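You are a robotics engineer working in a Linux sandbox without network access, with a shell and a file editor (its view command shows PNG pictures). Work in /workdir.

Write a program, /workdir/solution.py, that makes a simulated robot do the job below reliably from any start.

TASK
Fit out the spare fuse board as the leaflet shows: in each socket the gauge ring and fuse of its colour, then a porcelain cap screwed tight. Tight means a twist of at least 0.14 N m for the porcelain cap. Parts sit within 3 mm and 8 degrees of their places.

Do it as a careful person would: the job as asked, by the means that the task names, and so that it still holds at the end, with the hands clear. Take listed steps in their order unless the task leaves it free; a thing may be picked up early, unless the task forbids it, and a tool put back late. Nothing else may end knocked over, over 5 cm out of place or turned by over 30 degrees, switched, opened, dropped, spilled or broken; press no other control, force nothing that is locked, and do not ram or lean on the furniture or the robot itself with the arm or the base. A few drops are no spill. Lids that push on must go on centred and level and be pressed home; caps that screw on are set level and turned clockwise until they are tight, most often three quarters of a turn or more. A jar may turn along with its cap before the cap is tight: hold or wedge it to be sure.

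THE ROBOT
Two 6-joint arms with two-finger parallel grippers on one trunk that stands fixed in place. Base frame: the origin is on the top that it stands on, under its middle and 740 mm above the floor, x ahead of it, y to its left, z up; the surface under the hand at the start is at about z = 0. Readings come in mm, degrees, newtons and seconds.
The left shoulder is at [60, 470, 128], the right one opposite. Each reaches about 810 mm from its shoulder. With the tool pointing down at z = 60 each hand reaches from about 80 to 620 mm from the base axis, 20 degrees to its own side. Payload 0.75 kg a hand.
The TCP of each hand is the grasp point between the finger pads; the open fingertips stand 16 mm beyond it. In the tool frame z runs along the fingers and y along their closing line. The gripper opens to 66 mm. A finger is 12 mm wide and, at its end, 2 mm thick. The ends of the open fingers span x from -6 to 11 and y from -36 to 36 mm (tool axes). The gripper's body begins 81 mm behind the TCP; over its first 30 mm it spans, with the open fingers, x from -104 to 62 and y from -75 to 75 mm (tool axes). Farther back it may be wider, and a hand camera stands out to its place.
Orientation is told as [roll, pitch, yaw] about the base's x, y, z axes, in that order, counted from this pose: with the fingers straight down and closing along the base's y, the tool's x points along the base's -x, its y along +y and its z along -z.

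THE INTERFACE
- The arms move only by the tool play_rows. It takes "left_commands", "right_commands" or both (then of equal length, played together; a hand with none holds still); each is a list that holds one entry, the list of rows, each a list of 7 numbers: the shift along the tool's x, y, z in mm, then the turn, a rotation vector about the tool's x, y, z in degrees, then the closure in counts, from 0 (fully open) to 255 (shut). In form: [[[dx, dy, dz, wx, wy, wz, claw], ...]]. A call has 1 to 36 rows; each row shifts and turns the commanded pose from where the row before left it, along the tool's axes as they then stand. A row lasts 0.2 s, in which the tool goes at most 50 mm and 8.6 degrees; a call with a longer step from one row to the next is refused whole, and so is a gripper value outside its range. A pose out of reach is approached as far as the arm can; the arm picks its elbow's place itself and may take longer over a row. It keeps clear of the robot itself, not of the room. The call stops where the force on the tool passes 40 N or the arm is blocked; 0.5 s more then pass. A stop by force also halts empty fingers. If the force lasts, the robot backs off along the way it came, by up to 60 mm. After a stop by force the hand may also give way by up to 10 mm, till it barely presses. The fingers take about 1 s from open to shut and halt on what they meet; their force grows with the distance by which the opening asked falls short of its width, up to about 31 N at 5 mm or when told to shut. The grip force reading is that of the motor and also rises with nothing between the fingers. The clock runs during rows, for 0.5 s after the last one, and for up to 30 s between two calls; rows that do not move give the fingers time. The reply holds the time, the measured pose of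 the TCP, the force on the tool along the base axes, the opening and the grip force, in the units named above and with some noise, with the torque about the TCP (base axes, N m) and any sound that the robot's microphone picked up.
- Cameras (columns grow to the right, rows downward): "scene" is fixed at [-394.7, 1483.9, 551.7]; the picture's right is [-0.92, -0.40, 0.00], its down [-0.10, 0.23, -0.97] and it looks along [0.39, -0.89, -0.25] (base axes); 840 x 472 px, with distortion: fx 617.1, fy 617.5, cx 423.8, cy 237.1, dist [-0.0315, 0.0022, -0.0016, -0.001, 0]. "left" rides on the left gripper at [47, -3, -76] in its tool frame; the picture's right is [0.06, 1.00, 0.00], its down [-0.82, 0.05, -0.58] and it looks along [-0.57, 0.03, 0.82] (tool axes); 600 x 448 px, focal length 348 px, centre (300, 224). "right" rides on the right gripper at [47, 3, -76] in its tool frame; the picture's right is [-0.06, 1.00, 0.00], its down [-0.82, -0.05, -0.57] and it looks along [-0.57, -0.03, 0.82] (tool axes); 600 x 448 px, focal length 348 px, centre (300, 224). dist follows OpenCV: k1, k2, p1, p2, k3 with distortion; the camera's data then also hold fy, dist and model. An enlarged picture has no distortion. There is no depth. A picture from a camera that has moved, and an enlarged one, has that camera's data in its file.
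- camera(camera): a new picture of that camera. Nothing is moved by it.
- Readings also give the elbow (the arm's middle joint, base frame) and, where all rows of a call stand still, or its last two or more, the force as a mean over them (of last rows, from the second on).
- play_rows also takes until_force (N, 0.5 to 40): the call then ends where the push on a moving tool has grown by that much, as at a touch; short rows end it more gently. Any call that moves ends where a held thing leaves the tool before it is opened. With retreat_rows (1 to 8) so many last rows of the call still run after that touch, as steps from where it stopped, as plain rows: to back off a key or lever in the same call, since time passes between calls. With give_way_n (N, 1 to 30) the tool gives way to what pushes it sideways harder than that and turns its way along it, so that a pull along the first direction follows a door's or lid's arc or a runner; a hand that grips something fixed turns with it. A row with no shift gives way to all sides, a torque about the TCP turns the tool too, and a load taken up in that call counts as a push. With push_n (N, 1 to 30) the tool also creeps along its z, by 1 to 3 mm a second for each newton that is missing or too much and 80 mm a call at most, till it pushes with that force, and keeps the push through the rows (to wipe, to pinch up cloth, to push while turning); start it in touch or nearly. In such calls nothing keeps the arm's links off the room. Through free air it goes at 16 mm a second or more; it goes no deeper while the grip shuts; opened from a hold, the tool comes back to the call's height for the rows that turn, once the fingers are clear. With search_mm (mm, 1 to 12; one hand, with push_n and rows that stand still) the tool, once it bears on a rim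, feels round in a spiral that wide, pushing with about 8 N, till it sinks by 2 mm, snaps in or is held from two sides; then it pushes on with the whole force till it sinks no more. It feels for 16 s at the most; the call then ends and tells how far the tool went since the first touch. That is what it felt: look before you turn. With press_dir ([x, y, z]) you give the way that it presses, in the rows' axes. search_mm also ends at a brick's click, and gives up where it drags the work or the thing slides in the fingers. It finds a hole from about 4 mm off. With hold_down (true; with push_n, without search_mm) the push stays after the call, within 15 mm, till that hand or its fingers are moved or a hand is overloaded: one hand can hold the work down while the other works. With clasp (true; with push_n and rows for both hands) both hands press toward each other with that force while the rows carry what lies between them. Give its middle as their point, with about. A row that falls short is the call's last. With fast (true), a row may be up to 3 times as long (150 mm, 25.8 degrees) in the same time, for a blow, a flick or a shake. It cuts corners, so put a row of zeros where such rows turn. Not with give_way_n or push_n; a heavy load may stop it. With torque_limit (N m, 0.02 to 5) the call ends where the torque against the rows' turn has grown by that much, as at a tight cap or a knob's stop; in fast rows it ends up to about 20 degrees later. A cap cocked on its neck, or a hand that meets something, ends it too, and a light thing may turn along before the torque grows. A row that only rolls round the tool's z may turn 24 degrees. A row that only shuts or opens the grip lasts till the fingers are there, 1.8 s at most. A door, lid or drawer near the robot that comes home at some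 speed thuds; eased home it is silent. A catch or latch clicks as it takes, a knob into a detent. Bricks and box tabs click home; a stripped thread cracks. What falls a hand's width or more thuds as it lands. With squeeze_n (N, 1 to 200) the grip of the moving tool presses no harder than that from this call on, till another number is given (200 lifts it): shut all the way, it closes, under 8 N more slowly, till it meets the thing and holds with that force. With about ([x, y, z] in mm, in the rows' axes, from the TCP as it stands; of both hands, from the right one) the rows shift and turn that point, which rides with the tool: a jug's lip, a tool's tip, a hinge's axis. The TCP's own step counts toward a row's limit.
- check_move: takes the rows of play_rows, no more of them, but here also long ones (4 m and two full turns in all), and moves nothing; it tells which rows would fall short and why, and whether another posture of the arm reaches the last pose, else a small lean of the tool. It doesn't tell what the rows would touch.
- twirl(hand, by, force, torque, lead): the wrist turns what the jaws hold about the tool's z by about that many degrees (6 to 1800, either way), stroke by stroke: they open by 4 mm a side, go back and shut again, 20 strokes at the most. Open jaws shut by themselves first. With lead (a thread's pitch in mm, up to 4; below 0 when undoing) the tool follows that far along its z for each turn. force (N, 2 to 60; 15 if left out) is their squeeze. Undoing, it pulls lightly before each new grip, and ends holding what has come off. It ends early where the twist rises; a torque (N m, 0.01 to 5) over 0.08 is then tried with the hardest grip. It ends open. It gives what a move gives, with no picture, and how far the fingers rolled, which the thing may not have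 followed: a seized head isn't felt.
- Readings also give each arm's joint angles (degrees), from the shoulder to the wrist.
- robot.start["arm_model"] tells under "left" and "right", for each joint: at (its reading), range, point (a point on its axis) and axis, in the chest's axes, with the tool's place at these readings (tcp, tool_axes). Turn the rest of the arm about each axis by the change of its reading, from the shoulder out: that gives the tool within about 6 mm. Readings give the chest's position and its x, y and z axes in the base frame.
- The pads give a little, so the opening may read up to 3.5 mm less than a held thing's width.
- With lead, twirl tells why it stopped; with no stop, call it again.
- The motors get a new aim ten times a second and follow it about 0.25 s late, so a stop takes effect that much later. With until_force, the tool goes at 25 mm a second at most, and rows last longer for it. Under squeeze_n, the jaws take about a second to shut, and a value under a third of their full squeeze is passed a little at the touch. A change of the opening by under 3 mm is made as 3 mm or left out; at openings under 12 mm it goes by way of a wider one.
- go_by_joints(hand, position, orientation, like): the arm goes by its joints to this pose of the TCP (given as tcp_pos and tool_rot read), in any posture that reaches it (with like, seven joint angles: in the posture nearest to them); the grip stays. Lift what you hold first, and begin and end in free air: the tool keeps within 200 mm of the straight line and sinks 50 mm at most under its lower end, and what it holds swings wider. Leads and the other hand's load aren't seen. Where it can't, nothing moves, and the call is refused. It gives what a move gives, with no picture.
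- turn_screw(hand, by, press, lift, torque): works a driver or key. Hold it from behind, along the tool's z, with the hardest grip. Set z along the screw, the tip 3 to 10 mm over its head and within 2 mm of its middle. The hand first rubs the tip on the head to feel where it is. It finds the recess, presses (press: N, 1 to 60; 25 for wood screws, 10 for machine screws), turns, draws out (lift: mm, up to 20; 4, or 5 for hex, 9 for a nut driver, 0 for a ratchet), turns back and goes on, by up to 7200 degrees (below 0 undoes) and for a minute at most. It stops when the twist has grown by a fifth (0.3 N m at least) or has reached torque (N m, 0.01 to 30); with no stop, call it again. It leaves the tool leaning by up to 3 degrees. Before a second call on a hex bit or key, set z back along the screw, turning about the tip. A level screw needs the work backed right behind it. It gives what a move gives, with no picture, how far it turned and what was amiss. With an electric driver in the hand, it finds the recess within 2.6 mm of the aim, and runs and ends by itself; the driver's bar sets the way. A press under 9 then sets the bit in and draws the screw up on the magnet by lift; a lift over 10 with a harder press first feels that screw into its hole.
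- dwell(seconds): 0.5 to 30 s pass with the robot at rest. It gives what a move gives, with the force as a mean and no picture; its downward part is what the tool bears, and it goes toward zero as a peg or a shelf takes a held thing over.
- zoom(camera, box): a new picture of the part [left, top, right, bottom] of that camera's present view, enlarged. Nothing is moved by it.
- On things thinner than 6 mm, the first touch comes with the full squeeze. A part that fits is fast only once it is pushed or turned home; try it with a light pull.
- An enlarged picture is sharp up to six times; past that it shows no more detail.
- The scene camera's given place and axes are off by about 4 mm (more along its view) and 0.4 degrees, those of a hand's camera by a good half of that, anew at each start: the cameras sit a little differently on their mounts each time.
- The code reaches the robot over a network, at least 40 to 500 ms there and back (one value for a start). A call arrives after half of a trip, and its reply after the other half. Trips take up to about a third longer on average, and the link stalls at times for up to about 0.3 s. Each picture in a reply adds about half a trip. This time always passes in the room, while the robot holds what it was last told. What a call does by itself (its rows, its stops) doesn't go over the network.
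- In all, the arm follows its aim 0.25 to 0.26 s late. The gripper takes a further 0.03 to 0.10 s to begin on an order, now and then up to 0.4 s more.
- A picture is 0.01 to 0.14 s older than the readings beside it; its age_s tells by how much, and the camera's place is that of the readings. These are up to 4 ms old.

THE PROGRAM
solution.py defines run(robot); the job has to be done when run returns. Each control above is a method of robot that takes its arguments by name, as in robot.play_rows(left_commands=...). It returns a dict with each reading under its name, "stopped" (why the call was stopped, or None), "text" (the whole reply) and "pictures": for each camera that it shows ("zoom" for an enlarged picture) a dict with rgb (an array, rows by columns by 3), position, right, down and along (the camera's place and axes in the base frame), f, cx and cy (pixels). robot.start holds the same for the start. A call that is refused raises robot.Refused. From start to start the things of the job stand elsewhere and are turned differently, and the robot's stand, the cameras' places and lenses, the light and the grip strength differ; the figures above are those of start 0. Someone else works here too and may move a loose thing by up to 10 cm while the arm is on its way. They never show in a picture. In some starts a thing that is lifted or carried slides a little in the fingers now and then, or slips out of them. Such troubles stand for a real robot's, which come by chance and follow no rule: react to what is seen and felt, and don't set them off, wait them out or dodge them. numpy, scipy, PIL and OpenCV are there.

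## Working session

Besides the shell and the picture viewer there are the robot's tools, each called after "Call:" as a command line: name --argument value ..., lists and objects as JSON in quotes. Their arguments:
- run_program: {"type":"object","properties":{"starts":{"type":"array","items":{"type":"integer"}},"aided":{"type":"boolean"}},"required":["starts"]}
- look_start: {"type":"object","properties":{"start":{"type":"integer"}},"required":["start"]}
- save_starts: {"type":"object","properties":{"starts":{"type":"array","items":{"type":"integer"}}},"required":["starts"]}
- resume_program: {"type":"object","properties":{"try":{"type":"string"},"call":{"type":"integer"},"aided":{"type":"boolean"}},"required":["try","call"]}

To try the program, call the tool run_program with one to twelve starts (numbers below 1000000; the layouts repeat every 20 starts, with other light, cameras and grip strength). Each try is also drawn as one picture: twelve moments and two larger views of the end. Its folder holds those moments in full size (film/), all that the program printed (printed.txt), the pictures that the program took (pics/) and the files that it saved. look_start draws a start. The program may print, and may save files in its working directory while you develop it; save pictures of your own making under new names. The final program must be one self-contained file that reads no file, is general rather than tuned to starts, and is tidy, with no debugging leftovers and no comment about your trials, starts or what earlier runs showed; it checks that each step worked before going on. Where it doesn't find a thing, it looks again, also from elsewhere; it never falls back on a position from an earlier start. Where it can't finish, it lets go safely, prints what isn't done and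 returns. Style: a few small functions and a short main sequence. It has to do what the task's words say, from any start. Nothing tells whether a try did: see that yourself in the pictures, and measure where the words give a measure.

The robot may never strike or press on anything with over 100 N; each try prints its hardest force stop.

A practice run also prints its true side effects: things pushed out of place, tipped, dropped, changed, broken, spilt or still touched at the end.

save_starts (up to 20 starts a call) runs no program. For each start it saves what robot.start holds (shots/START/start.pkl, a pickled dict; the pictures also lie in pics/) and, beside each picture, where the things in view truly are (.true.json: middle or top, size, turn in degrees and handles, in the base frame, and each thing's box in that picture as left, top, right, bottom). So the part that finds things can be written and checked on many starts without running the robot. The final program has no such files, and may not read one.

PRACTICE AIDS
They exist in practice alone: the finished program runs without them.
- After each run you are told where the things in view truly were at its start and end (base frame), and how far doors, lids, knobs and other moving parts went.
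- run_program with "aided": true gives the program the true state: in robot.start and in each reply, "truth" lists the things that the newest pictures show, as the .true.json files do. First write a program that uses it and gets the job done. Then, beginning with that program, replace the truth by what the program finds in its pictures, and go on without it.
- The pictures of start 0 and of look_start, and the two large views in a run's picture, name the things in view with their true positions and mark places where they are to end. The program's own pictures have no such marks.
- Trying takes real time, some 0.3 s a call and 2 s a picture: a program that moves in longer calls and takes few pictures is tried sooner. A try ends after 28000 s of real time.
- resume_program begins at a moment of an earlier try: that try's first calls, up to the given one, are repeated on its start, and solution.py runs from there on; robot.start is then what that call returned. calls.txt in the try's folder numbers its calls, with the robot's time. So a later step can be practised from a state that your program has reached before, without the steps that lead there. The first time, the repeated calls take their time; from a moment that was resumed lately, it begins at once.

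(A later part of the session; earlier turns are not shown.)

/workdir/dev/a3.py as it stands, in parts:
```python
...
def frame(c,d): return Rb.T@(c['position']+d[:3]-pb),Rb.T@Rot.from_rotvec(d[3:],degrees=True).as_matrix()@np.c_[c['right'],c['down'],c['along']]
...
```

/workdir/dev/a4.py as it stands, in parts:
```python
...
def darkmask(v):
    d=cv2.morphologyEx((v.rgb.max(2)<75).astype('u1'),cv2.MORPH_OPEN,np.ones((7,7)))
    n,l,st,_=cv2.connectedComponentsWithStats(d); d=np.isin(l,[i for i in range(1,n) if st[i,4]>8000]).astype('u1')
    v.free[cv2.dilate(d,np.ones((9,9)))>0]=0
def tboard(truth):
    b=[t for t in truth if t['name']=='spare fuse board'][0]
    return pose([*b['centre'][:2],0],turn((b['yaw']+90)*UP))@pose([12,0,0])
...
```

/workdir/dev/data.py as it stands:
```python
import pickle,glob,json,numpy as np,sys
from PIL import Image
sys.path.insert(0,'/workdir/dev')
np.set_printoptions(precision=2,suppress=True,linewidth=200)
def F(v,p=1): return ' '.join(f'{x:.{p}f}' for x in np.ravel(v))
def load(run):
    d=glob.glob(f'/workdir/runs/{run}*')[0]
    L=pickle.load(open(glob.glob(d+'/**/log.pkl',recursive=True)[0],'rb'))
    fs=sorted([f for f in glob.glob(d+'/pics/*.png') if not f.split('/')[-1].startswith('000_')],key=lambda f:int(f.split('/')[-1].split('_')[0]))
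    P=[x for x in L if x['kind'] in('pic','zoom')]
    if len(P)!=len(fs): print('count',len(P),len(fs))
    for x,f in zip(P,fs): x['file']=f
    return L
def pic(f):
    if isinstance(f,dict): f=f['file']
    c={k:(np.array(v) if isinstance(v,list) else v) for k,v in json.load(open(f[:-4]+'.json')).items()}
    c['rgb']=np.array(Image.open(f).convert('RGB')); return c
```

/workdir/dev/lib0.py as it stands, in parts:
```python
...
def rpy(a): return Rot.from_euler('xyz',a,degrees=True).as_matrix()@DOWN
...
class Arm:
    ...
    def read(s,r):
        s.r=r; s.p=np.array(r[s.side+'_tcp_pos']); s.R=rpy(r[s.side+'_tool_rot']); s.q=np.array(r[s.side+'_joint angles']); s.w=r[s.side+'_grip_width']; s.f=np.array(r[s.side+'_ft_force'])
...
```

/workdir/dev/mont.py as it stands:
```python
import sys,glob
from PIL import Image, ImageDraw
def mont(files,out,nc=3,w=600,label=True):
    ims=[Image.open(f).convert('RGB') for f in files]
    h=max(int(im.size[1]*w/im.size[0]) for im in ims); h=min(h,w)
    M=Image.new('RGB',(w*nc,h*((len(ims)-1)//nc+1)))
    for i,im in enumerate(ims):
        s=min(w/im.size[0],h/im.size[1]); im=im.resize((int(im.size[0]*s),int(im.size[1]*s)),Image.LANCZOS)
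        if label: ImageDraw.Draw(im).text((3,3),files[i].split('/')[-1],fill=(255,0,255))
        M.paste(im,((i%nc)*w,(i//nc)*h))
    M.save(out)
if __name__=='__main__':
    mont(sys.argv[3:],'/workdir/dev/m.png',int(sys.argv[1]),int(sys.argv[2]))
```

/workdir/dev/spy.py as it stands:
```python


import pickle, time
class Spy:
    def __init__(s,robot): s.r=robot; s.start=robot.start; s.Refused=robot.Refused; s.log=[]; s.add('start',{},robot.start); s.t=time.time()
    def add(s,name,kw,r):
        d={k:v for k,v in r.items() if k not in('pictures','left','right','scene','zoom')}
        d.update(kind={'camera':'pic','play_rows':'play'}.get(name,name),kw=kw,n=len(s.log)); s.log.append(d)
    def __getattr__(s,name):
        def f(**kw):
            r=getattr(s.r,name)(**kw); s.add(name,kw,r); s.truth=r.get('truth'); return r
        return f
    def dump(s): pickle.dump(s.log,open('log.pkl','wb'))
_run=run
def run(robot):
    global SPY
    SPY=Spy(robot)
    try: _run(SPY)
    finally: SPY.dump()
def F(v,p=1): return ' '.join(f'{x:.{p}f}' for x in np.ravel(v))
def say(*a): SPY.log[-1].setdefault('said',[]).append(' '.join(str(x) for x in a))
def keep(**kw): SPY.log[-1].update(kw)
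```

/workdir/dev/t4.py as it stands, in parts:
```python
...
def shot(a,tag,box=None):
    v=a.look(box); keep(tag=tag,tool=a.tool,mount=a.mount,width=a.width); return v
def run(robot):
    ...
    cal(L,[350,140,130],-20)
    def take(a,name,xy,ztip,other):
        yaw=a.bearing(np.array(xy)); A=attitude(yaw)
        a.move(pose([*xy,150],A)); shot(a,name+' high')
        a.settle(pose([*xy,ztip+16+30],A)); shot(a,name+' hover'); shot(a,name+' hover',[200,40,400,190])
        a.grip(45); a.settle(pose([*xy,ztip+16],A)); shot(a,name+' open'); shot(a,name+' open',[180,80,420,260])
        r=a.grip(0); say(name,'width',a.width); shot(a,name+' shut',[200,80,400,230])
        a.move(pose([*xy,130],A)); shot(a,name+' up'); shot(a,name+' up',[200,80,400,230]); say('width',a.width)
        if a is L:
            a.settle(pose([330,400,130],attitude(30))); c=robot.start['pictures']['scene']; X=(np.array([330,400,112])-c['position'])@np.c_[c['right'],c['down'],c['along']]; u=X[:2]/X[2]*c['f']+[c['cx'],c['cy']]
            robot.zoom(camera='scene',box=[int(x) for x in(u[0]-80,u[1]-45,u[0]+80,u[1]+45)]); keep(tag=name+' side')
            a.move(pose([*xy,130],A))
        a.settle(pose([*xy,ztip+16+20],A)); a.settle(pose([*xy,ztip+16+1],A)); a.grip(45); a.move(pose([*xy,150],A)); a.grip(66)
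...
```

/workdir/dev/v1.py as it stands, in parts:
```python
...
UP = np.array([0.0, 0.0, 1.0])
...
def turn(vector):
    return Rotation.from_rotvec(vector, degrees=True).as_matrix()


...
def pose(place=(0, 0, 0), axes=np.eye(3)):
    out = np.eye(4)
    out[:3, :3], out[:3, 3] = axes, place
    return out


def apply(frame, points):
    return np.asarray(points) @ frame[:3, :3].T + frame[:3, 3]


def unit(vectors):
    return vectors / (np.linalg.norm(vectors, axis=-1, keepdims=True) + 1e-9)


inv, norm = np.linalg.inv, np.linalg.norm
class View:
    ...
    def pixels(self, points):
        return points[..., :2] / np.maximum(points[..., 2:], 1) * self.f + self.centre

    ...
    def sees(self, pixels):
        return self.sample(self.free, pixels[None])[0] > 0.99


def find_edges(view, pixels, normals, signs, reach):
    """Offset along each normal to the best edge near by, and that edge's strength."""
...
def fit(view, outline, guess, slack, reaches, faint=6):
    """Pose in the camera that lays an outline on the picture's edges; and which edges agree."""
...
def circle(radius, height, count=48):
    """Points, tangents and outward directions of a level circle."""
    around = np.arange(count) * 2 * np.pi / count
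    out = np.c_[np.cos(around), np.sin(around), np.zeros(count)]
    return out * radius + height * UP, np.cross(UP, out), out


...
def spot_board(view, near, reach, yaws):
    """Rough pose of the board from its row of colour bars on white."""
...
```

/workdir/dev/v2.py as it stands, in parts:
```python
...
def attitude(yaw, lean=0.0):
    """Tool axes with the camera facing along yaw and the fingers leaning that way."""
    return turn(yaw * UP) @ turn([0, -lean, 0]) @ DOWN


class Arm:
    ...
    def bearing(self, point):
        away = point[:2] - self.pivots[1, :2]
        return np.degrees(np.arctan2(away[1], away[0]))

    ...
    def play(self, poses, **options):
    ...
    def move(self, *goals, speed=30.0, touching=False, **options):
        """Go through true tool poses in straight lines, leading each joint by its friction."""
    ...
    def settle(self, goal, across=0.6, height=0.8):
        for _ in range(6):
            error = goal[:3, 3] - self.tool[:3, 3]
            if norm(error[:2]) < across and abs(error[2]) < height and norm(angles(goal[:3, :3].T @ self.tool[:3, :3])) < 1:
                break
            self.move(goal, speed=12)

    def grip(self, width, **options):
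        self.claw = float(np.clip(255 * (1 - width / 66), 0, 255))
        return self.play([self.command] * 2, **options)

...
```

Call:
run_program --starts '[2]' --aided true

```text
start 2: the program ran to its end; ended at 121 s after 102 calls; force stops 0; side effects: none; picture: runs/006_start2/film.png
truly, at the start (base frame, mm): spare fuse board middle [392.0, 60.0, 27.0], turned -89.0 degrees; gauge ring middle [285.0, 298.0, 12.0], turned -90.0 degrees; fuse cartridge middle [440.0, 358.0, 32.0], turned -90.0 degrees; gauge ring middle [355.0, 423.0, 12.0], turned -90.0 degrees; fuse cartridge middle [440.0, 270.0, 32.0], turned -90.0 degrees; gauge ring middle [320.0, 358.0, 12.0], turned -90.0 degrees; fuse cartridge middle [440.0, 446.0, 32.0], turned -90.0 degrees; gauge ring middle [285.0, 418.0, 12.0], turned -90.0 degrees; fuse cartridge middle [440.0, 314.0, 32.0], turned -90.0 degrees; gauge ring middle [355.0, 293.0, 12.0], turned -90.0 degrees; fuse cartridge middle [440.0, 402.0, 32.0], turned -90.0 degrees; porcelain cap middle [277.0, -298.0, 24.0], turned 126.0 degrees; porcelain cap middle [180.0, -244.0, 19.0], turned -93.0 degrees; porcelain cap middle [360.0, -282.0, 24.0], turned -90.0 degrees; porcelain cap middle [425.0, -222.0, 24.0], turned -90.0 degrees; porcelain cap middle [425.0, -342.0, 24.0], turned -90.0 degrees
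truly, at the end (base frame, mm): spare fuse board middle [392.0, 60.0, 27.0], turned -89.0 degrees; gauge ring middle [287.0, 298.0, 12.0], turned -90.0 degrees; fuse cartridge middle [442.0, 358.0, 32.0], turned -90.0 degrees; gauge ring middle [357.0, 423.0, 12.0], turned -90.0 degrees; fuse cartridge middle [442.0, 270.0, 32.0], turned -90.0 degrees; gauge ring middle [321.0, 359.0, 12.0], turned -90.0 degrees; fuse cartridge middle [443.0, 447.0, 32.0], turned -85.0 degrees; gauge ring middle [287.0, 418.0, 12.0], turned -90.0 degrees; fuse cartridge middle [442.0, 314.0, 32.0], turned -90.0 degrees; gauge ring middle [357.0, 293.0, 12.0], turned -90.0 degrees; fuse cartridge middle [359.0, 362.0, 16.0], turned -162.0 degrees; porcelain cap middle [277.0, -298.0, 24.0], turned 126.0 degrees; porcelain cap middle [180.0, -244.0, 19.0], turned -93.0 degrees; porcelain cap middle [362.0, -285.0, 24.0], turned -90.0 degrees; porcelain cap middle [425.0, -222.0, 24.0], turned -90.0 degrees; porcelain cap middle [425.0, -342.0, 24.0], turned -90.0 degrees
```

```bash
cd /workdir/dev; cat > said.py <<'E'
from data import *
L=load(sys.argv[1]); a,b=(int(sys.argv[2]),int(sys.argv[3])) if len(sys.argv)>2 else (0,99999)
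for d in L[a:b]:
    if d['stopped']: print(d['n'],'STOP',d['stopped'])
    for s in d.get('said',[]): print(d['n'],s)
E
python3 said.py 006; python3 - <<'E'
from data import *
from mont import mont
L=load('006'); P=[d for d in L if 'file' in d]
print([(d['n'],d['tag'],d['kind']) for d in P])
mont([d['file'] for d in P if d['kind']=='zoom' and 'shut' not in d['tag']],'m.png',4,480)
E
```

```text
3 cal 1.038621 0.8835978835978836 -0.73 -0.79 1.46 3.56 -1.70 0.62
6 cal 1.12486 0.9478672985781991 1.12 -0.55 0.21 -1.85 -0.50 -1.50
23 ring width 24.2
27 width 24.2
58 fuse width 19.5
62 width 19.5
92 cap width 33.3
96 width 33.3
[(3, 'cal', 'pic'), (6, 'cal', 'pic'), (8, 'ring high', 'pic'), (12, 'ring hover', 'pic'), (13, 'ring hover', 'zoom'), (21, 'ring open', 'pic'), (22, 'ring open', 'zoom'), (24, 'ring shut', 'zoom'), (26, 'ring up', 'pic'), (27, 'ring up', 'zoom'), (31, 'ring side', 'zoom'), (47, 'fuse high', 'pic'), (51, 'fuse hover', 'pic'), (52, 'fuse hover', 'zoom'), (56, 'fuse open', 'pic'), (57, 'fuse open', 'zoom'), (59, 'fuse shut', 'zoom'), (61, 'fuse up', 'pic'), (62, 'fuse up', 'zoom'), (66, 'fuse side', 'zoom'), (82, 'cap high', 'pic'), (86, 'cap hover', 'pic'), (87, 'cap hover', 'zoom'), (90, 'cap open', 'pic'), (91, 'cap open', 'zoom'), (93, 'cap shut', 'zoom'), (95, 'cap up', 'pic'), (96, 'cap up', 'zoom')]
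```

View /workdir/dev/m.png

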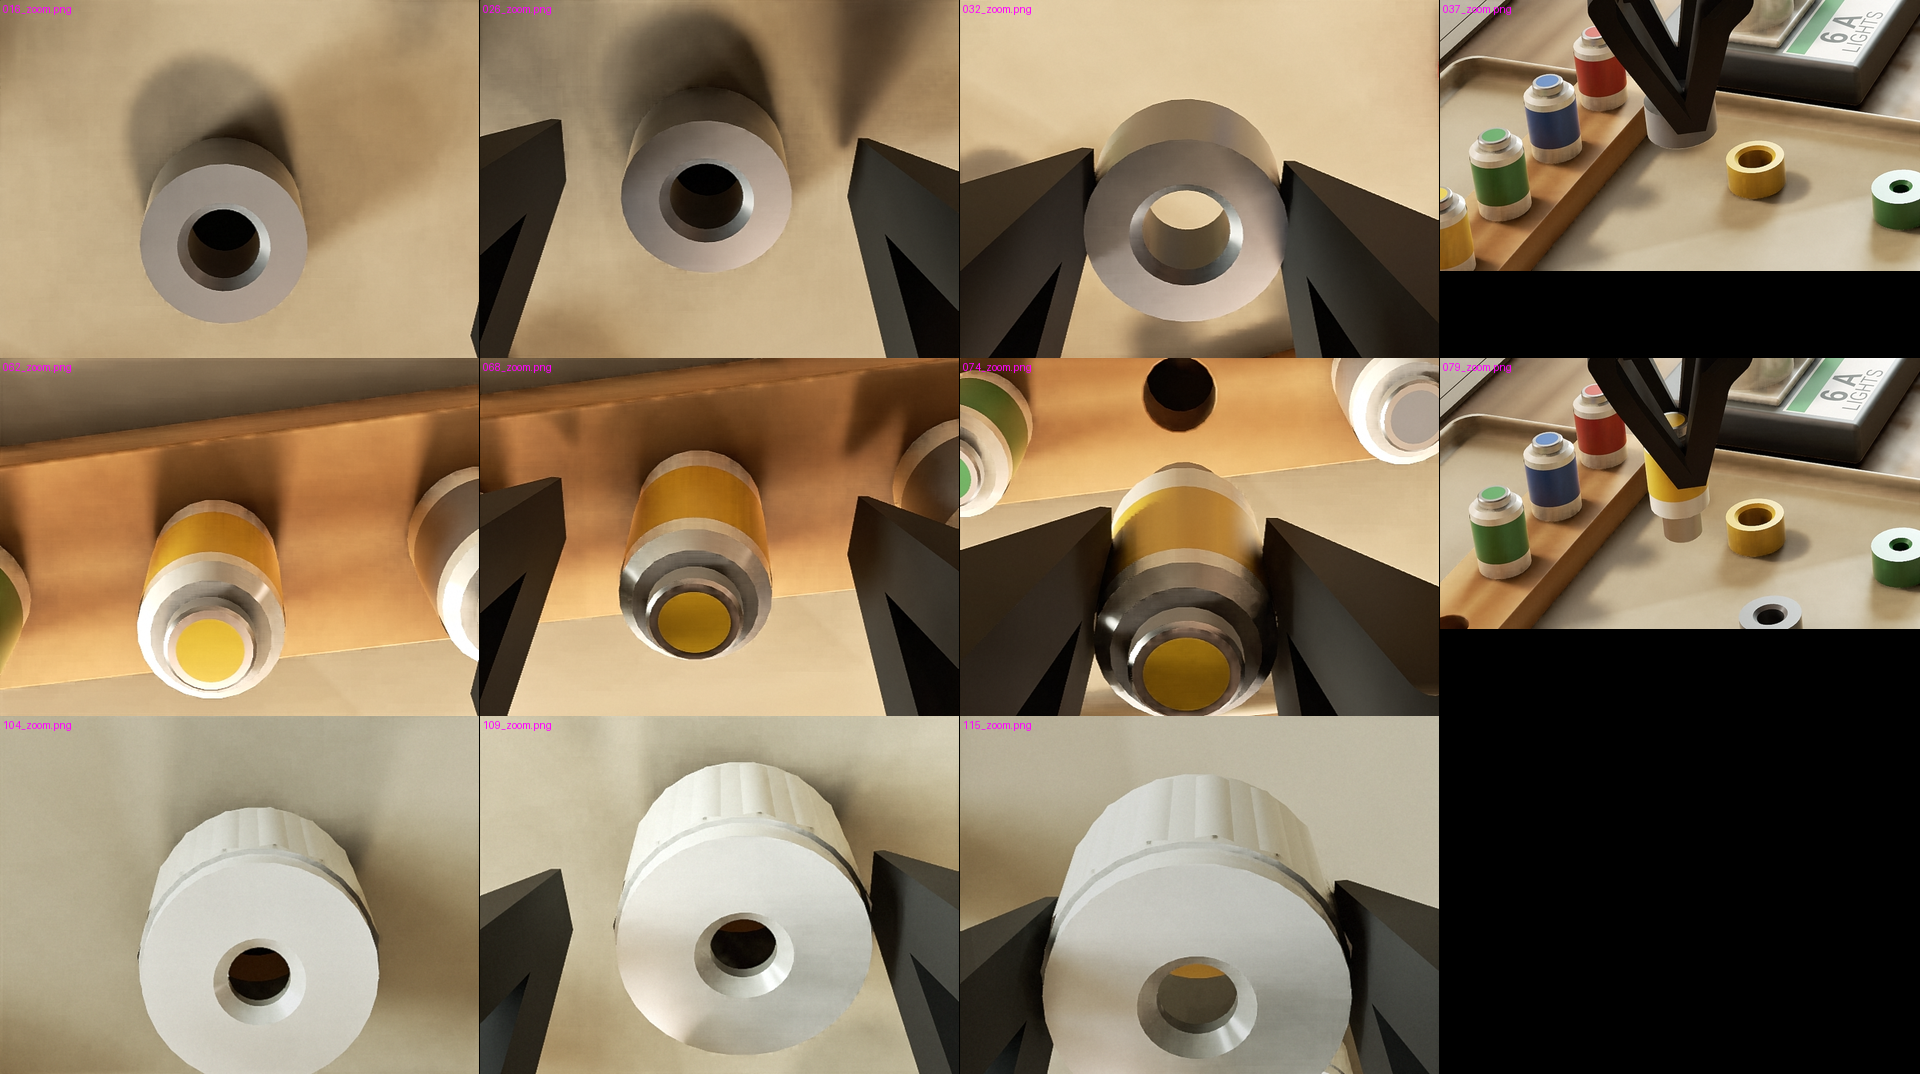

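```bash
cd /workdir/dev; cat > a10.py <<'E'
from a4 import *
from scipy.optimize import least_squares
L=load('006'); P=[d for d in L if 'file' in d]
models={'ring':([320,358,5],[(12.5,14,0),(12.5,0,1),(6.95,14,0),(5.25,12,0),(5.25,0,-1)],{13:(224,243),22:(226,196),27:(226,230)}),
'fuse':([440,402,8],[(4.2,49,0),(10.5,35,1),(10.5,16,1),(10.4,11,1),(10.4,41,1)],{52:(210,292),57:(214,263),62:(226,315)}),
'cap':([360,-282,5],[(15.8,38,0),(6.1,38,0),(4.2,36,0),(17,12,1)],{87:(259,266),91:(264,238),96:(237,291)})}
ims=[]
def pts(C,C0,eye):
    X=[];T=[];G=[]
    for g,((r,z),(r0,z0,m)) in enumerate(zip(C,C0)):
        p,t,o=circle(r,z,48); s=(o*unit((eye-circle(r0,z0)[0])*[1,1,0])).sum(1); k=np.ones(48,bool) if m==0 else s>.4 if m==1 else s<-.75
        X.append(p[k]);T.append(t[k]);G+=[g]*k.sum()
    return np.vstack(X),np.vstack(T),np.array(G)
for name,(p,C0,pick) in models.items():
    V=[]; top=C0[0][1]
    for d in P:
        if d['n'] in pick:
            v=View(pic(d),d['tool']@d['mount']); S=inv(v.frame)@pose(p)
            if 'up' in d['tag']: S=V[-1][1].copy()
            t=apply(S,[0,0,top]); S[:3,3]+=np.r_[(np.array(pick[d['n']])*1.25-v.centre)/v.f,1]*t[2]-t
            S,h=fit(v,lambda e:(*circle(*C0[0][:2])[:2],np.zeros(48)),S,[5,5,5,.01,.01,.01],(12,8,4,2)); V.append((v,S,d))
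    n=2*len(C0); x0=np.r_[np.array(C0)[:,:2].ravel(),np.zeros(6*len(V))]; x=x0
    Sx=lambda x,i:V[i][1]@pose([0,0,top])@pose(x[n+6*i:n+6*i+3],turn(x[n+6*i+3:n+6*i+6]))@pose([0,0,-top])
    for reach in(16,12,8,5,3,2,2):
        M=[]
        for i,(v,S,d) in enumerate(V):
            X,T,G=pts(x[:n].reshape(-1,2),C0,inv(S)[:3,3]); u=v.pixels(apply(Sx(x,i),X)); nn=unit(v.pixels(apply(Sx(x,i),X+.1*T))-u)[:,::-1]*[-1,1]
            o,s=find_edges(v,u,nn,np.zeros(len(u)),reach); M.append((u+nn*o[:,None],nn,(s>3)&v.sees(u)))
        def res(x):
            r=[(((v.pixels(apply(Sx(x,i),pts(x[:n].reshape(-1,2),C0,inv(S)[:3,3])[0]))-M[i][0])*M[i][1]).sum(1))[M[i][2]] for i,(v,S,d) in enumerate(V)]
            return np.concatenate(r+[np.tile((x-x0)[:2],60),np.tile((x[n:].reshape(-1,6)[:2,3:]*.3).ravel(),10),(x-x0)*.01])
        so=least_squares(res,x,loss='soft_l1',f_scale=.5); x=so.x
    print(name,x[:n].reshape(-1,2).round(2).tolist(),np.median(np.abs(so.fun[:300])))
    for i,(v,S,d) in enumerate(V):
        W=v.frame@Sx(x,i); print('  ',d['tag'],'world',F(W[:3,3],2),'tilt',F(np.degrees(W[:2,2])),'top in tool',F(apply(d['mount']@Sx(x,i),[0,0,top]),2))
        im=v.rgb.astype('u1')
        for u in v.pixels(apply(Sx(x,i),pts(x[:n].reshape(-1,2),C0,inv(S)[:3,3])[0])): cv2.circle(im,tuple(int(x*16) for x in u),24,(255,0,255),-1,cv2.LINE_AA,4)
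        if i==1: ims.append(im[40:440,140:520])
    d=[d for d in P if d['tag']==name+' high'][0]; v=View(pic(d),d['tool']@d['mount']); C=x[:n].reshape(-1,2)
    def ol(e): X,T,G=pts(C,C0,e); return X,T,G*0
    S,h=fit(v,ol,inv(v.frame)@V[0][0].frame@Sx(x,0),[5,5,5,.01,.01,.01],(6,4,3,2,1.5)); print('   high',F((v.frame@S)[:3,3],2),h.mean())
Image.fromarray(np.hstack(ims)).save('m.png')
E
python3 a10.py
```

```text
ring [[12.5, 14.0], [12.52, 0.77], [6.5, 14.93], [5.45, 12.52], [5.49, 1.61]] 0.163431845354432
   ring hover world 320.37 356.01 2.33 tilt 0.3 0.0 top in tool -0.97 -1.75 41.84
   ring open world 321.02 355.60 1.71 tilt 0.1 0.0 top in tool -1.12 -1.32 14.15
   ring up world 318.43 356.78 100.67 tilt 0.5 -0.5 top in tool -0.59 -1.06 14.66
   high 319.79 356.23 3.61 0.8176470588235294
fuse [[4.2, 49.0], [10.95, 31.09], [9.23, 17.42], [9.4, 3.29], [9.59, 41.21]] 0.1314392945672909
   fuse hover world 435.72 399.78 17.47 tilt 0.3 0.1 top in tool 3.42 -3.23 16.88
   fuse open world 434.94 399.93 17.75 tilt -1.1 0.0 top in tool 5.10 -2.76 -13.14
   fuse up world 428.98 401.15 106.59 tilt -3.7 3.1 top in tool 14.06 -1.08 -26.04
   high 435.67 399.36 21.70 0.7019230769230769
cap [[15.8, 38.0], [6.19, 38.01], [4.24, 36.07], [16.47, 12.9]] 0.15809424179929857
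   cap hover world 356.63 -281.50 6.85 tilt 0.1 0.2 top in tool 2.60 2.38 27.82
   cap open world 356.42 -281.56 6.12 tilt 0.1 0.2 top in tool 2.80 2.73 -2.50
   cap up world 356.63 -283.82 93.22 tilt 0.5 -0.1 top in tool 2.84 -0.56 -3.10
   high 357.29 -280.88 9.86 0.8205128205128205
```

View /workdir/dev/m.png

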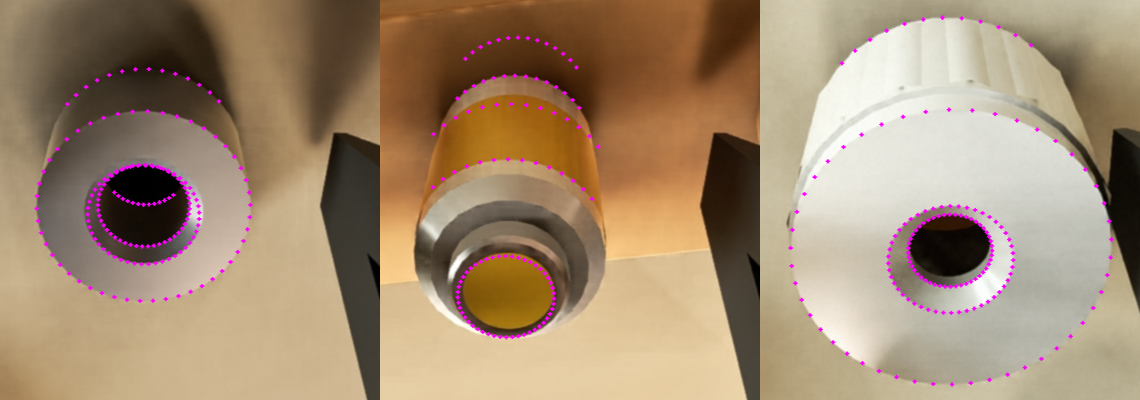

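```bash
cd /workdir/dev; cat > a11.py <<'E'
from a4 import *
from lib0 import rpy
L=load('004'); v0=View(pic('../shots/2/pics/000_left.png')); M=inv(pose(L[0]['left_tcp_pos'],rpy(L[0]['left_tool_rot'])))@v0.read
for d in load('006'):
    if d.get('tag') in('ring open',) and d['kind']=='zoom':
        v=View(pic(d)); m=(v.rgb.max(2)<105).astype('u1'); m[:,150:420]=0; m[:150]=0
        for c in cv2.findContours(m,cv2.RETR_EXTERNAL,cv2.CHAIN_APPROX_NONE)[0]:
            if len(c)>200: print(cv2.approxPolyDP(c,1.5,True)[:,0].tolist())
        print(d['width'])
        def tri(a,b,w):
            ra,rb=[M[:3,:3]@np.r_[(np.array(u)-v.centre)/v.f,1] for u in(a,b)]; ra/=ra[2]; rb/=rb[2]; t=w/(rb[1]-ra[1]); print(M[:3,3]+ra*t,M[:3,3]+rb*t)
        tri((101.5,149.5),(473.5,172.5),d['width']); tri((107,227),(459,245),d['width']); tri((52,410),(509,442),d['width'])
        Image.fromarray(np.hstack([pic(d)['rgb'][120:270,0:150],pic(d)['rgb'][140:290,440:590]])).resize((900,450),Image.LANCZOS).point(lambda x:min(255,x*2)).save('m.png')
E
python3 a11.py
python3 - <<'E'
s=open('t4.py').read()
s=s[:s.index('    def take')]+'''
    def take(a,name,xy,ztip,z0,to):
        yaw=a.bearing(np.array(xy)); A=attitude(yaw); xy=np.array(xy)-(A[:2,0]*3 if a is L else 0)
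        a.move(pose([*xy,150],A)); a.settle(pose([*xy,ztip+16+30],A))
        a.grip(45); a.settle(pose([*xy,ztip+16],A)); a.grip(0); a.move(pose([*xy,150],A))
        t=apply(B,[-48,to,0]); A=attitude(0); z=ztip+16-z0+24.6
        a.move(pose([*t[:2],150],A)); a.settle(pose([*t[:2],z+20],A)); shot(a,name+' held'); shot(a,name+' held',[180,80,420,260]); a.settle(pose([*t[:2],z+8],A)); a.move(pose([*t[:2],z-2],A),speed=3,touching=True); a.grip(45); a.move(pose([*t[:2],150],A)); a.grip(66)
    take(L,'ring',[336,388],10,5,93); take(L,'fuse',[456,432],38,8,25); L.move(pose([300,250,180],attitude(-40)))
    take(R,'cap',[360,-282],26,5,-50); R.move(pose([300,-300,180],attitude(40)))
    for name,y,h in(('ring',93,14),('fuse',25,49),('cap',-50,38)):
        c=apply(B,[-48,y,24.6+h/2])
        for yaw,lean,back,z in((0,0,25,120),(-50,25,110,105),(-20,-15,-20,125),(10,20,130,100)):
            A=attitude(yaw,lean); p=c-turn(yaw*UP)@[back,0,0]; p[2]=z+5
            L.move(pose(p+25*UP,A),pose(p,A)); L.play([L.command]); v=shot(L,name); u=v.pixels(apply(inv(v.frame),c)); u=np.clip(u,[100,75],[500,373]); shot(L,name,[*(u-[100,75]),*(u+[100,75])])
'''
open('t5.py','w').write(s)
E
cat v1.py v2.py t5.py spy.py > ../solution.py
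```

```text
[[473, 173], [461, 249], [509, 447], [599, 447], [599, 214], [487, 173]]
[[101, 150], [82, 150], [0, 171], [0, 447], [35, 447], [49, 398], [107, 226]]
45.0
[  6.59 -23.61  23.22] [ 6.34 21.39 23.22]
[ -3.78 -23.7   23.4 ] [-3.67 21.3  23.4 ]
[ -6.49 -23.1  -10.29] [ -7.9   21.9  -10.29]
```

View /workdir/dev/m.png

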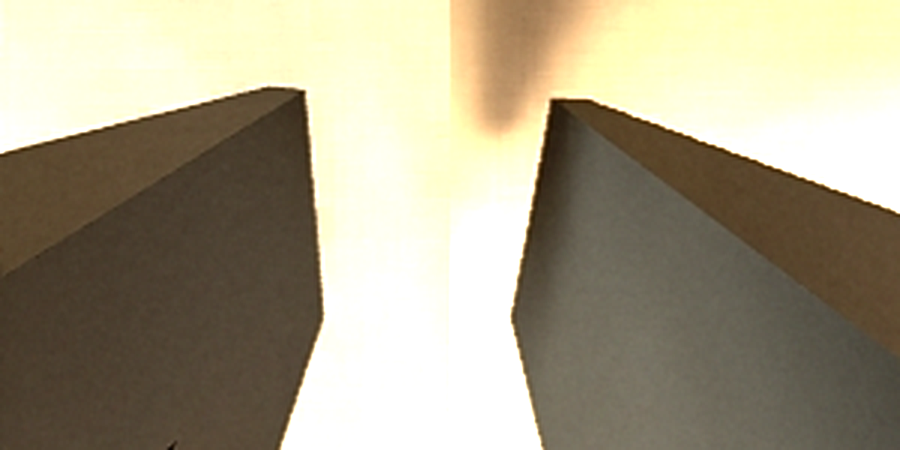

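Call:
run_program --starts '[3]' --aided true

```text
start 3: the program ran to its end; ended at 235 s after 145 calls; force stops 1, the hardest at 43 N; side effects: none; picture: runs/007_start3/film.png
truly, at the start (base frame, mm): spare fuse board middle [406.0, 52.0, 27.0], turned -97.0 degrees; gauge ring middle [301.0, 328.0, 12.0], turned -90.0 degrees; fuse cartridge middle [456.0, 388.0, 32.0], turned -90.0 degrees; gauge ring middle [371.0, 453.0, 12.0], turned -90.0 degrees; fuse cartridge middle [456.0, 300.0, 32.0], turned -90.0 degrees; gauge ring middle [336.0, 388.0, 12.0], turned -90.0 degrees; fuse cartridge middle [456.0, 476.0, 32.0], turned -90.0 degrees; gauge ring middle [301.0, 448.0, 12.0], turned -90.0 degrees; fuse cartridge middle [456.0, 344.0, 32.0], turned -90.0 degrees; gauge ring middle [371.0, 323.0, 12.0], turned -90.0 degrees; fuse cartridge middle [456.0, 432.0, 32.0], turned -90.0 degrees; porcelain cap middle [103.0, -314.0, 19.0], turned -13.0 degrees; porcelain cap middle [295.0, -342.0, 24.0], turned -90.0 degrees; porcelain cap middle [360.0, -282.0, 24.0], turned -90.0 degrees; porcelain cap middle [425.0, -222.0, 24.0], turned -90.0 degrees; porcelain cap middle [425.0, -342.0, 24.0], turned -90.0 degrees
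truly, at the end (base frame, mm): spare fuse board middle [406.0, 52.0, 27.0], turned -97.0 degrees; gauge ring middle [301.0, 328.0, 12.0], turned -90.0 degrees; fuse cartridge middle [456.0, 388.0, 32.0], turned -90.0 degrees; gauge ring middle [371.0, 453.0, 12.0], turned -90.0 degrees; fuse cartridge middle [456.0, 300.0, 32.0], turned -90.0 degrees; gauge ring middle [382.0, 149.0, 31.0], turned -74.0 degrees; fuse cartridge middle [456.0, 476.0, 32.0], turned -90.0 degrees; gauge ring middle [301.0, 448.0, 12.0], turned -90.0 degrees; fuse cartridge middle [456.0, 344.0, 32.0], turned -90.0 degrees; gauge ring middle [371.0, 323.0, 12.0], turned -90.0 degrees; fuse cartridge middle [373.0, 83.0, 49.0], turned -83.0 degrees; porcelain cap middle [103.0, -314.0, 19.0], turned -13.0 degrees; porcelain cap middle [295.0, -342.0, 24.0], turned -90.0 degrees; porcelain cap middle [364.0, 6.0, 43.0], turned -122.0 degrees; porcelain cap middle [425.0, -222.0, 24.0], turned -90.0 degrees; porcelain cap middle [425.0, -342.0, 24.0], turned -90.0 degrees
```

```bash
cd /workdir/dev; python3 said.py 007; cat > a12.py <<'E'
from a4 import *
from lib0 import rpy
L=load('007')
for d in L:
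    if d['stopped']:
        for e in L[d['n']-1:d['n']+3]: print(e['n'],e['left_tcp_pos'],e['left_ft_force'],e['right_tcp_pos'],e['right_ft_force'])
def finger_outline(w):
    E=[]
    for s in(-1,1):
        C=np.array([[6,w/2+2.2,0],[6,w/2,0],[-4.4,w/2,0],[-8,w/2,-34]])*[1,s,1]
        for a,b,n in zip(C,C[1:],(4,12,12)):
            E.append(np.c_[a+np.linspace(.15,.85,n)[:,None]*(b-a),np.tile(unit(b-a)*s,(n,1))])
    E=np.vstack(E); return E[:,:3],E[:,3:],np.zeros(len(E))
for cam in('left','right'):
  O=[]
  for s in range(20):
    st=pickle.load(open(f'../shots/{s}/start.pkl','rb')); v=View(st['pictures'][cam]); M=inv(pose(st[cam+'_tcp_pos'],rpy(st[cam+'_tool_rot'])))@v.read
    S,h=fit(v,lambda e:finger_outline(66),inv(M)@pose([0,0,22]),[5,5,5,.01,.01,.01],(14,10,8,6,4,3,2,1.5))
    O.append([*(M@S)[:3,3],h.mean()])
  O=np.array(O); print(cam,np.median(O,0),O.std(0)); print(F(O[:,0])); print(F(O[:,2])); print(F(O[:,3]))
E
python3 a12.py; python3 - <<'E'
from data import *
from mont import mont
L=load('007'); P=[d for d in L if 'file' in d]
Z=[d for d in P if d['kind']=='zoom' and 'held' not in d['tag']]
mont([d['file'] for d in P if d['kind']=='pic' and 'held' in d['tag']]+[Z[i]['file'] for i in(1,5,7,9,11)],'m.png',4,400)
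E
```

```text
3 cal 0.9491025 0.9138755980861244 -1.89 -0.23 0.34 4.43 1.15 -2.94
6 cal 0.96279705 0.9747474747474747 0.87 1.16 -1.42 -2.93 1.69 -1.00
138 STOP stopped in row 9 (left hand): the force on the tool passed its limit at 43 N (the readings are from after the stop); the commanded pose is now the measured oneTraceback (most recent call last):
  File "/workdir/dev/a12.py", line 6, in <module>
    for e in L[d['n']-1:d['n']+3]: print(e['n'],e['left_tcp_pos'],e['left_ft_force'],e['right_tcp_pos'],e['right_ft_force'])
                                                ~^^^^^^^^^^^^^^^^
KeyError: 'left_tcp_pos'
```

View /workdir/dev/m.png

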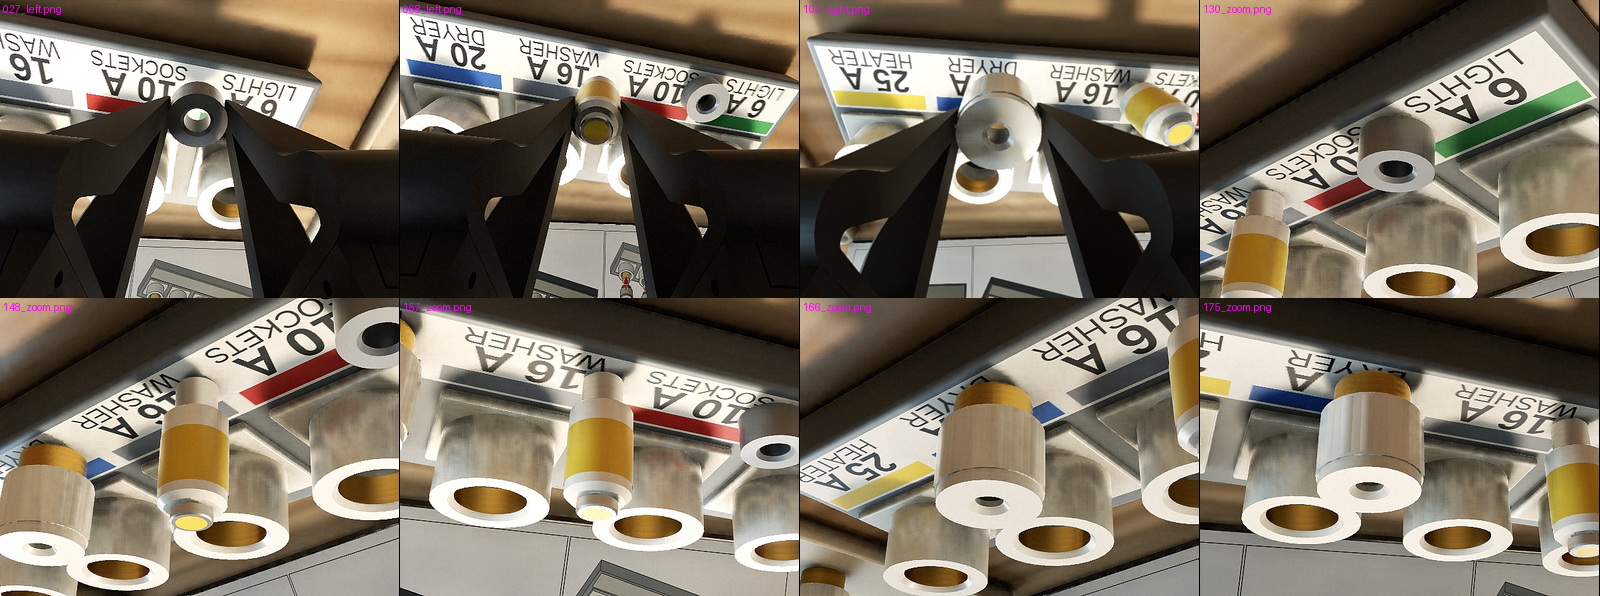

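```bash
cd /workdir/dev; sed -i "s/for e in L\[d\['n'\]-1:d\['n'\]+3\]: print(e\['n'\],e\['left_tcp_pos'\],e\['left_ft_force'\].*/print(d['left_tcp_pos'],d['left_joint angles'],d['left_ft_force'])/" a12.py; python3 a12.py
cat > a13.py <<'E'
from a4 import *
from scipy.optimize import least_squares
L=load('007'); P=[d for d in L if 'file' in d]; B=tboard(L[0]['truth'])
models={'ring':([382,149],[(12.5,14,-2),(12.5,0,.4),(6.95,14,-2),(5.4,12.4,-3)]),
'fuse':([373,83],[(4.5,49,-2),(10.5,35,.4),(10.5,17,.4),(10.4,12,.4),(10.4,40,.4),(7,0,.4)]),
'cap':([364,6],[(16.3,38,-2),(6.3,38,-2),(4.3,36,-3),(17,12,.4),(12.8,0,.4)])}
def pts(C,C0,eye):
    X=[];T=[];G=[]
    for g,((r,z),(r0,z0,m)) in enumerate(zip(C,C0)):
        p,t,o=circle(r,z,48); s=(o*unit((eye-circle(r0,z0)[0])*[1,1,0])).sum(1); k=s>m if m>-3 else s<.2
        if z0==0 and len(C)>4 and norm(eye[:2])<.9*eye[2]: k&=False
        X.append(p[k]);T.append(t[k]);G+=[g]*k.sum()
    return np.vstack(X),np.vstack(T),np.array(G)
ims=[]
for name,(p,C0) in models.items():
    V=[]; p=apply(inv(B),[*p,24.6])
    for d,dz in zip(P,P[1:]):
        if d['tag']==name and d['kind']=='pic':
            v=View(pic(d),d['tool']@d['mount']); darkmask(v); S,h=fit(v,board_outline,inv(v.frame)@spot_board(v,B,20,(-2,0,2))[1],[20,20,20,5,5,5],(8,6,4,3,2,1.5,1.5)); print(F(h.mean(),2),end=' ')
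            if h.mean()>.7: V.append((View(pic(dz)),S))
    n=2*len(C0); x0=np.r_[np.array(C0)[:,:2].ravel(),0,0,np.zeros(2*len(V))]; x=x0
    Sx=lambda x,i:V[i][1]@pose(p+[*x[n:n+2],0])
    U=lambda x,i,X:V[i][0].pixels(apply(Sx(x,i),X))+x[n+2+2*i:n+4+2*i]
    E=[inv(Sx(x0,i))[:3,3] for i in range(len(V))]
    for reach in(16,12,12,8,8,5,3,2,2):
        M=[]
        for i,(v,S) in enumerate(V):
            X,T,G=pts(x[:n].reshape(-1,2),C0,E[i]); u=U(x,i,X); nn=unit(U(x,i,X+.1*T)-u)[:,::-1]*[-1,1]
            o,s=find_edges(v,u,nn,np.zeros(len(u)),reach); M.append((u+nn*o[:,None],nn,(s>3)&v.sees(u)))
        def res(x):
            r=[(((U(x,i,pts(x[:n].reshape(-1,2),C0,E[i])[0])-M[i][0])*M[i][1]).sum(1))[M[i][2]] for i in range(len(V))]
            return np.concatenate(r+[np.tile(x[n+2:]*.3,5),(x-x0)*.01,np.tile((x-x0)[:n],20)*(reach>10)*5])
        so=least_squares(res,x,loss='soft_l1',f_scale=.5); x=so.x
    print(name,x[:n].reshape(-1,2).round(2).tolist(),F(x[n:]),np.median(np.abs(so.fun[:300])))
    for i in (0,len(V)-1):
        im=V[i][0].rgb.astype('u1')
        for u in U(x,i,pts(x[:n].reshape(-1,2),C0,E[i])[0]): cv2.circle(im,tuple(int(x*16) for x in u),20,(255,0,255),-1,cv2.LINE_AA,4)
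        ims.append(im[70:380,170:430])
Image.fromarray(np.hstack(ims)).save('m.png')
E
python3 a13.py
```

```text
[296.7, 133.6, 31.8] [54.1, 13.1, 0.0, 145.4, -2.5, -39.8, 25.3] [0.6, 1.4, -4.0]
left [ 1.75  0.36 16.51  0.72] [1.59 1.17 2.58 0.1 ]
1.1 -1.8 0.5 1.7 2.3 2.8 0.9 1.7 1.9 2.7 1.3 3.5 2.6 0.2 2.1 1.7 3.1 1.8 -1.8 5.3
19.3 19.7 23.1 18.8 12.9 16.8 16.9 19.2 16.2 16.2 15.8 18.6 18.1 14.5 16.1 16.1 15.9 14.5 23.2 16.0
0.8 0.7 0.7 0.7 0.7 0.7 0.7 0.5 0.8 0.4 0.7 0.6 0.7 0.8 0.8 0.8 0.8 0.8 0.5 0.6
right [ 1.33 -0.02 17.24  0.68] [1.63 1.07 3.24 0.12]
2.7 -0.4 1.2 0.0 1.2 1.5 2.0 2.3 1.9 -1.7 0.4 2.0 1.1 3.1 4.9 3.5 -2.3 0.8 0.4 1.6
18.3 17.0 17.1 16.3 11.9 22.0 15.0 16.6 20.0 24.2 17.3 17.6 24.6 19.2 14.8 16.0 22.2 20.5 14.8 16.0
0.5 0.8 0.8 0.6 0.8 0.4 0.7 0.7 0.6 0.6 0.7 0.7 0.4 0.6 0.6 0.7 0.7 0.5 0.8 0.7
0.85 0.75 0.92 0.76 ring [[12.51, 13.74], [11.71, -3.04], [6.93, 13.77], [5.41, 12.28]] -1.6 -2.0 0.2 0.4 0.0 0.2 0.2 -0.2 -0.1 -0.1 0.1259568914189706
0.87 0.74 0.91 0.81 fuse [[6.04, 48.85], [9.16, 35.36], [8.41, 12.26], [10.86, 14.15], [9.16, 38.99], [6.5, 0.81]] -1.0 -1.2 0.2 0.7 -0.2 -1.8 1.1 -0.3 0.1 -1.0 0.47260905972864764
0.91 0.81 0.16 0.85 cap [[16.25, 37.68], [6.34, 37.69], [4.33, 35.7], [16.9, 11.58], [12.79, 0.3]] -0.5 0.6 -0.1 -0.2 -0.3 0.8 0.6 0.1 0.1363609387709423
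```

View /workdir/dev/m.png

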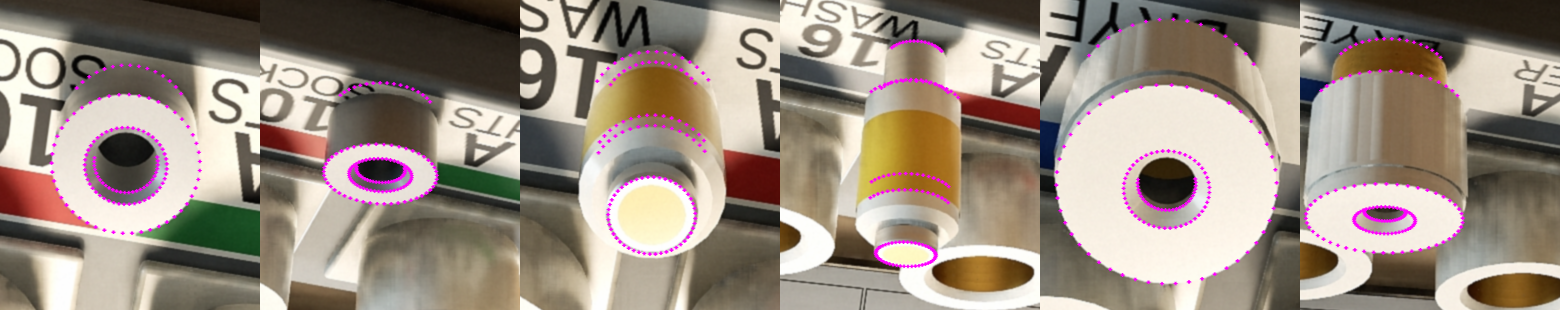

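```bash
cd /workdir/dev
sed -i "s/^'fuse':.*/'fuse':([372,82],[(4.6,48.8,-2),(10.5,38.5,.4),(10.5,19,.4),(10.5,13,.4),(10.5,42,.4),(7,0,.4),(6.2,48.5,-2)]),/; s/(12.5,0,.4),(6.95/(12.5,-.3,.4),(6.95/; s/\[382,149\]/[380.2,147.2]/; s/np.tile((x-x0)\[:n\],20)\*(reach>10)\*5\]/np.tile((x-x0)[:n],20)*(reach>10)*5,np.tile((x-x0)[:n]*(x0[:n]==10.5),20)*(reach>4)*5]/; s/for reach in(16,12,12,8,8,5,3,2,2)/for reach in(11,8,8,5,5,3,2,2)/" a13.py; python3 a13.py | grep -v cap
cat > a14.py <<'E'
from a4 import *
from lib0 import rpy
from scipy.optimize import least_squares
V=[]
for s in range(20):
  for cam in('left','right'):
    st=pickle.load(open(f'../shots/{s}/start.pkl','rb')); v=View(st['pictures'][cam]); M=inv(pose(st[cam+'_tcp_pos'],rpy(st[cam+'_tool_rot'])))@v.read
    if s%2==0: V.append((v,M,66,(s,cam)))
    if (s,cam)==(2,'left'):
        V+=[(View(pic(d)),M,d['w'],(s,cam)) for d in load('004') if d.get('tag')=='claw' and 'file' in d and d['w']>10]
        V+=[(View(pic(d)),d['mount'],d['width'],(s,d['kw']['camera'])) for d in load('006') if 'file' in d and 'width' in d and d['width']>40]
keys=sorted({v[3] for v in V})
def fo(m,w):
    E=[]
    for s in(-1,1):
        C=np.array([[m[4],m[5],-30],[7.5,m[0],0],[7.5,0,0],[m[1],0,m[6]],[m[2],m[3],-34]]); C=(C+[0,w/2+m[7],0])*[1,s,1]
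        for a,b,n in zip(C,C[1:],(10,3,10,10)): E.append(np.c_[a+np.linspace(.2,.8,n)[:,None]*(b-a),np.tile(unit(b-a)*s,(n,1))])
    E=np.vstack(E); return E[:,:3],E[:,3:],np.ones(len(E))
m0=np.array([2.3,-2.9,-6.5,0,19,14,0,0]); x=np.r_[m0,np.zeros(6*len(keys))]; x0=x.copy()
def U(x,i,X):
    v,M,w,k=V[i]; d=x[8+6*keys.index(k):][:6]; return v.pixels(apply(inv(M@pose(d[:3],turn(d[3:]))),X+[0,0,16.5]))
for reach in(16,12,8,8,5,3,2,2):
    Ms=[]
    for i,(v,M,w,k) in enumerate(V):
        X,T,S=fo(x[:8],w); u=U(x,i,X); nn=unit(U(x,i,X+.1*T)-u)[:,::-1]*[-1,1]; o,s=find_edges(v,u,nn,S*0,reach*v.f/348); Ms.append((u+nn*o[:,None],nn,(s>6)&v.sees(u)))
    def res(x): return np.concatenate([((U(x,i,fo(x[:8],V[i][2])[0])-Ms[i][0])*Ms[i][1]).sum(1)[Ms[i][2]] for i in range(len(V))]+[(x-x0)[:8]*(.01 if reach<12 else 1),(x[8:].reshape(-1,6)*[.1,.1,.1,2,2,2]).ravel()])
    from scipy.sparse import lil_matrix
    so=least_squares(res,x,loss='soft_l1',f_scale=.3,max_nfev=6); x=so.x
print(x[:8],np.median(np.abs(so.fun)),np.mean(np.abs(so.fun)<.75)); D=x[8:].reshape(-1,6); print(D.mean(0),D.std(0),D[keys.index((2,'left'))],D[keys.index((2,'right'))])
E
time python3 a14.py
```

```text
0.85 0.75 0.92 0.76 ring [[12.51, 13.74], [11.72, -3.04], [6.93, 13.76], [5.41, 12.28]] -0.0 0.0 0.2 0.3 0.0 0.2 0.1 -0.2 -0.1 -0.1 0.12478206701132527
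0.87 0.74 0.91 0.81 fuse [[5.94, 48.99], [10.71, 40.06], [10.78, 21.52], [10.52, 14.06], [10.46, 43.03], [6.54, 1.05], [5.94, 48.99]] -0.2 -0.1 0.5 -0.9 0.1 -2.5 1.6 0.1 0.0 -1.5 0.24694063865528676
[  1.6   -2.5  -14.76   3.41  13.19  15.83   0.09  -0.1 ] 0.14185072815747435 0.9632072197153766
[ 0.16  0.1   0.41 -0.01 -0.03  0.02] [1.38 1.86 2.35 0.24 0.32 0.4 ] [ 0.63  2.84 -5.59 -0.08  0.31 -0.12] [ 0.9  -0.07  0.01 -0.04 -0.15 -0.09]
real	0m52.145s
user	0m54.664s
sys	0m0.506s
```

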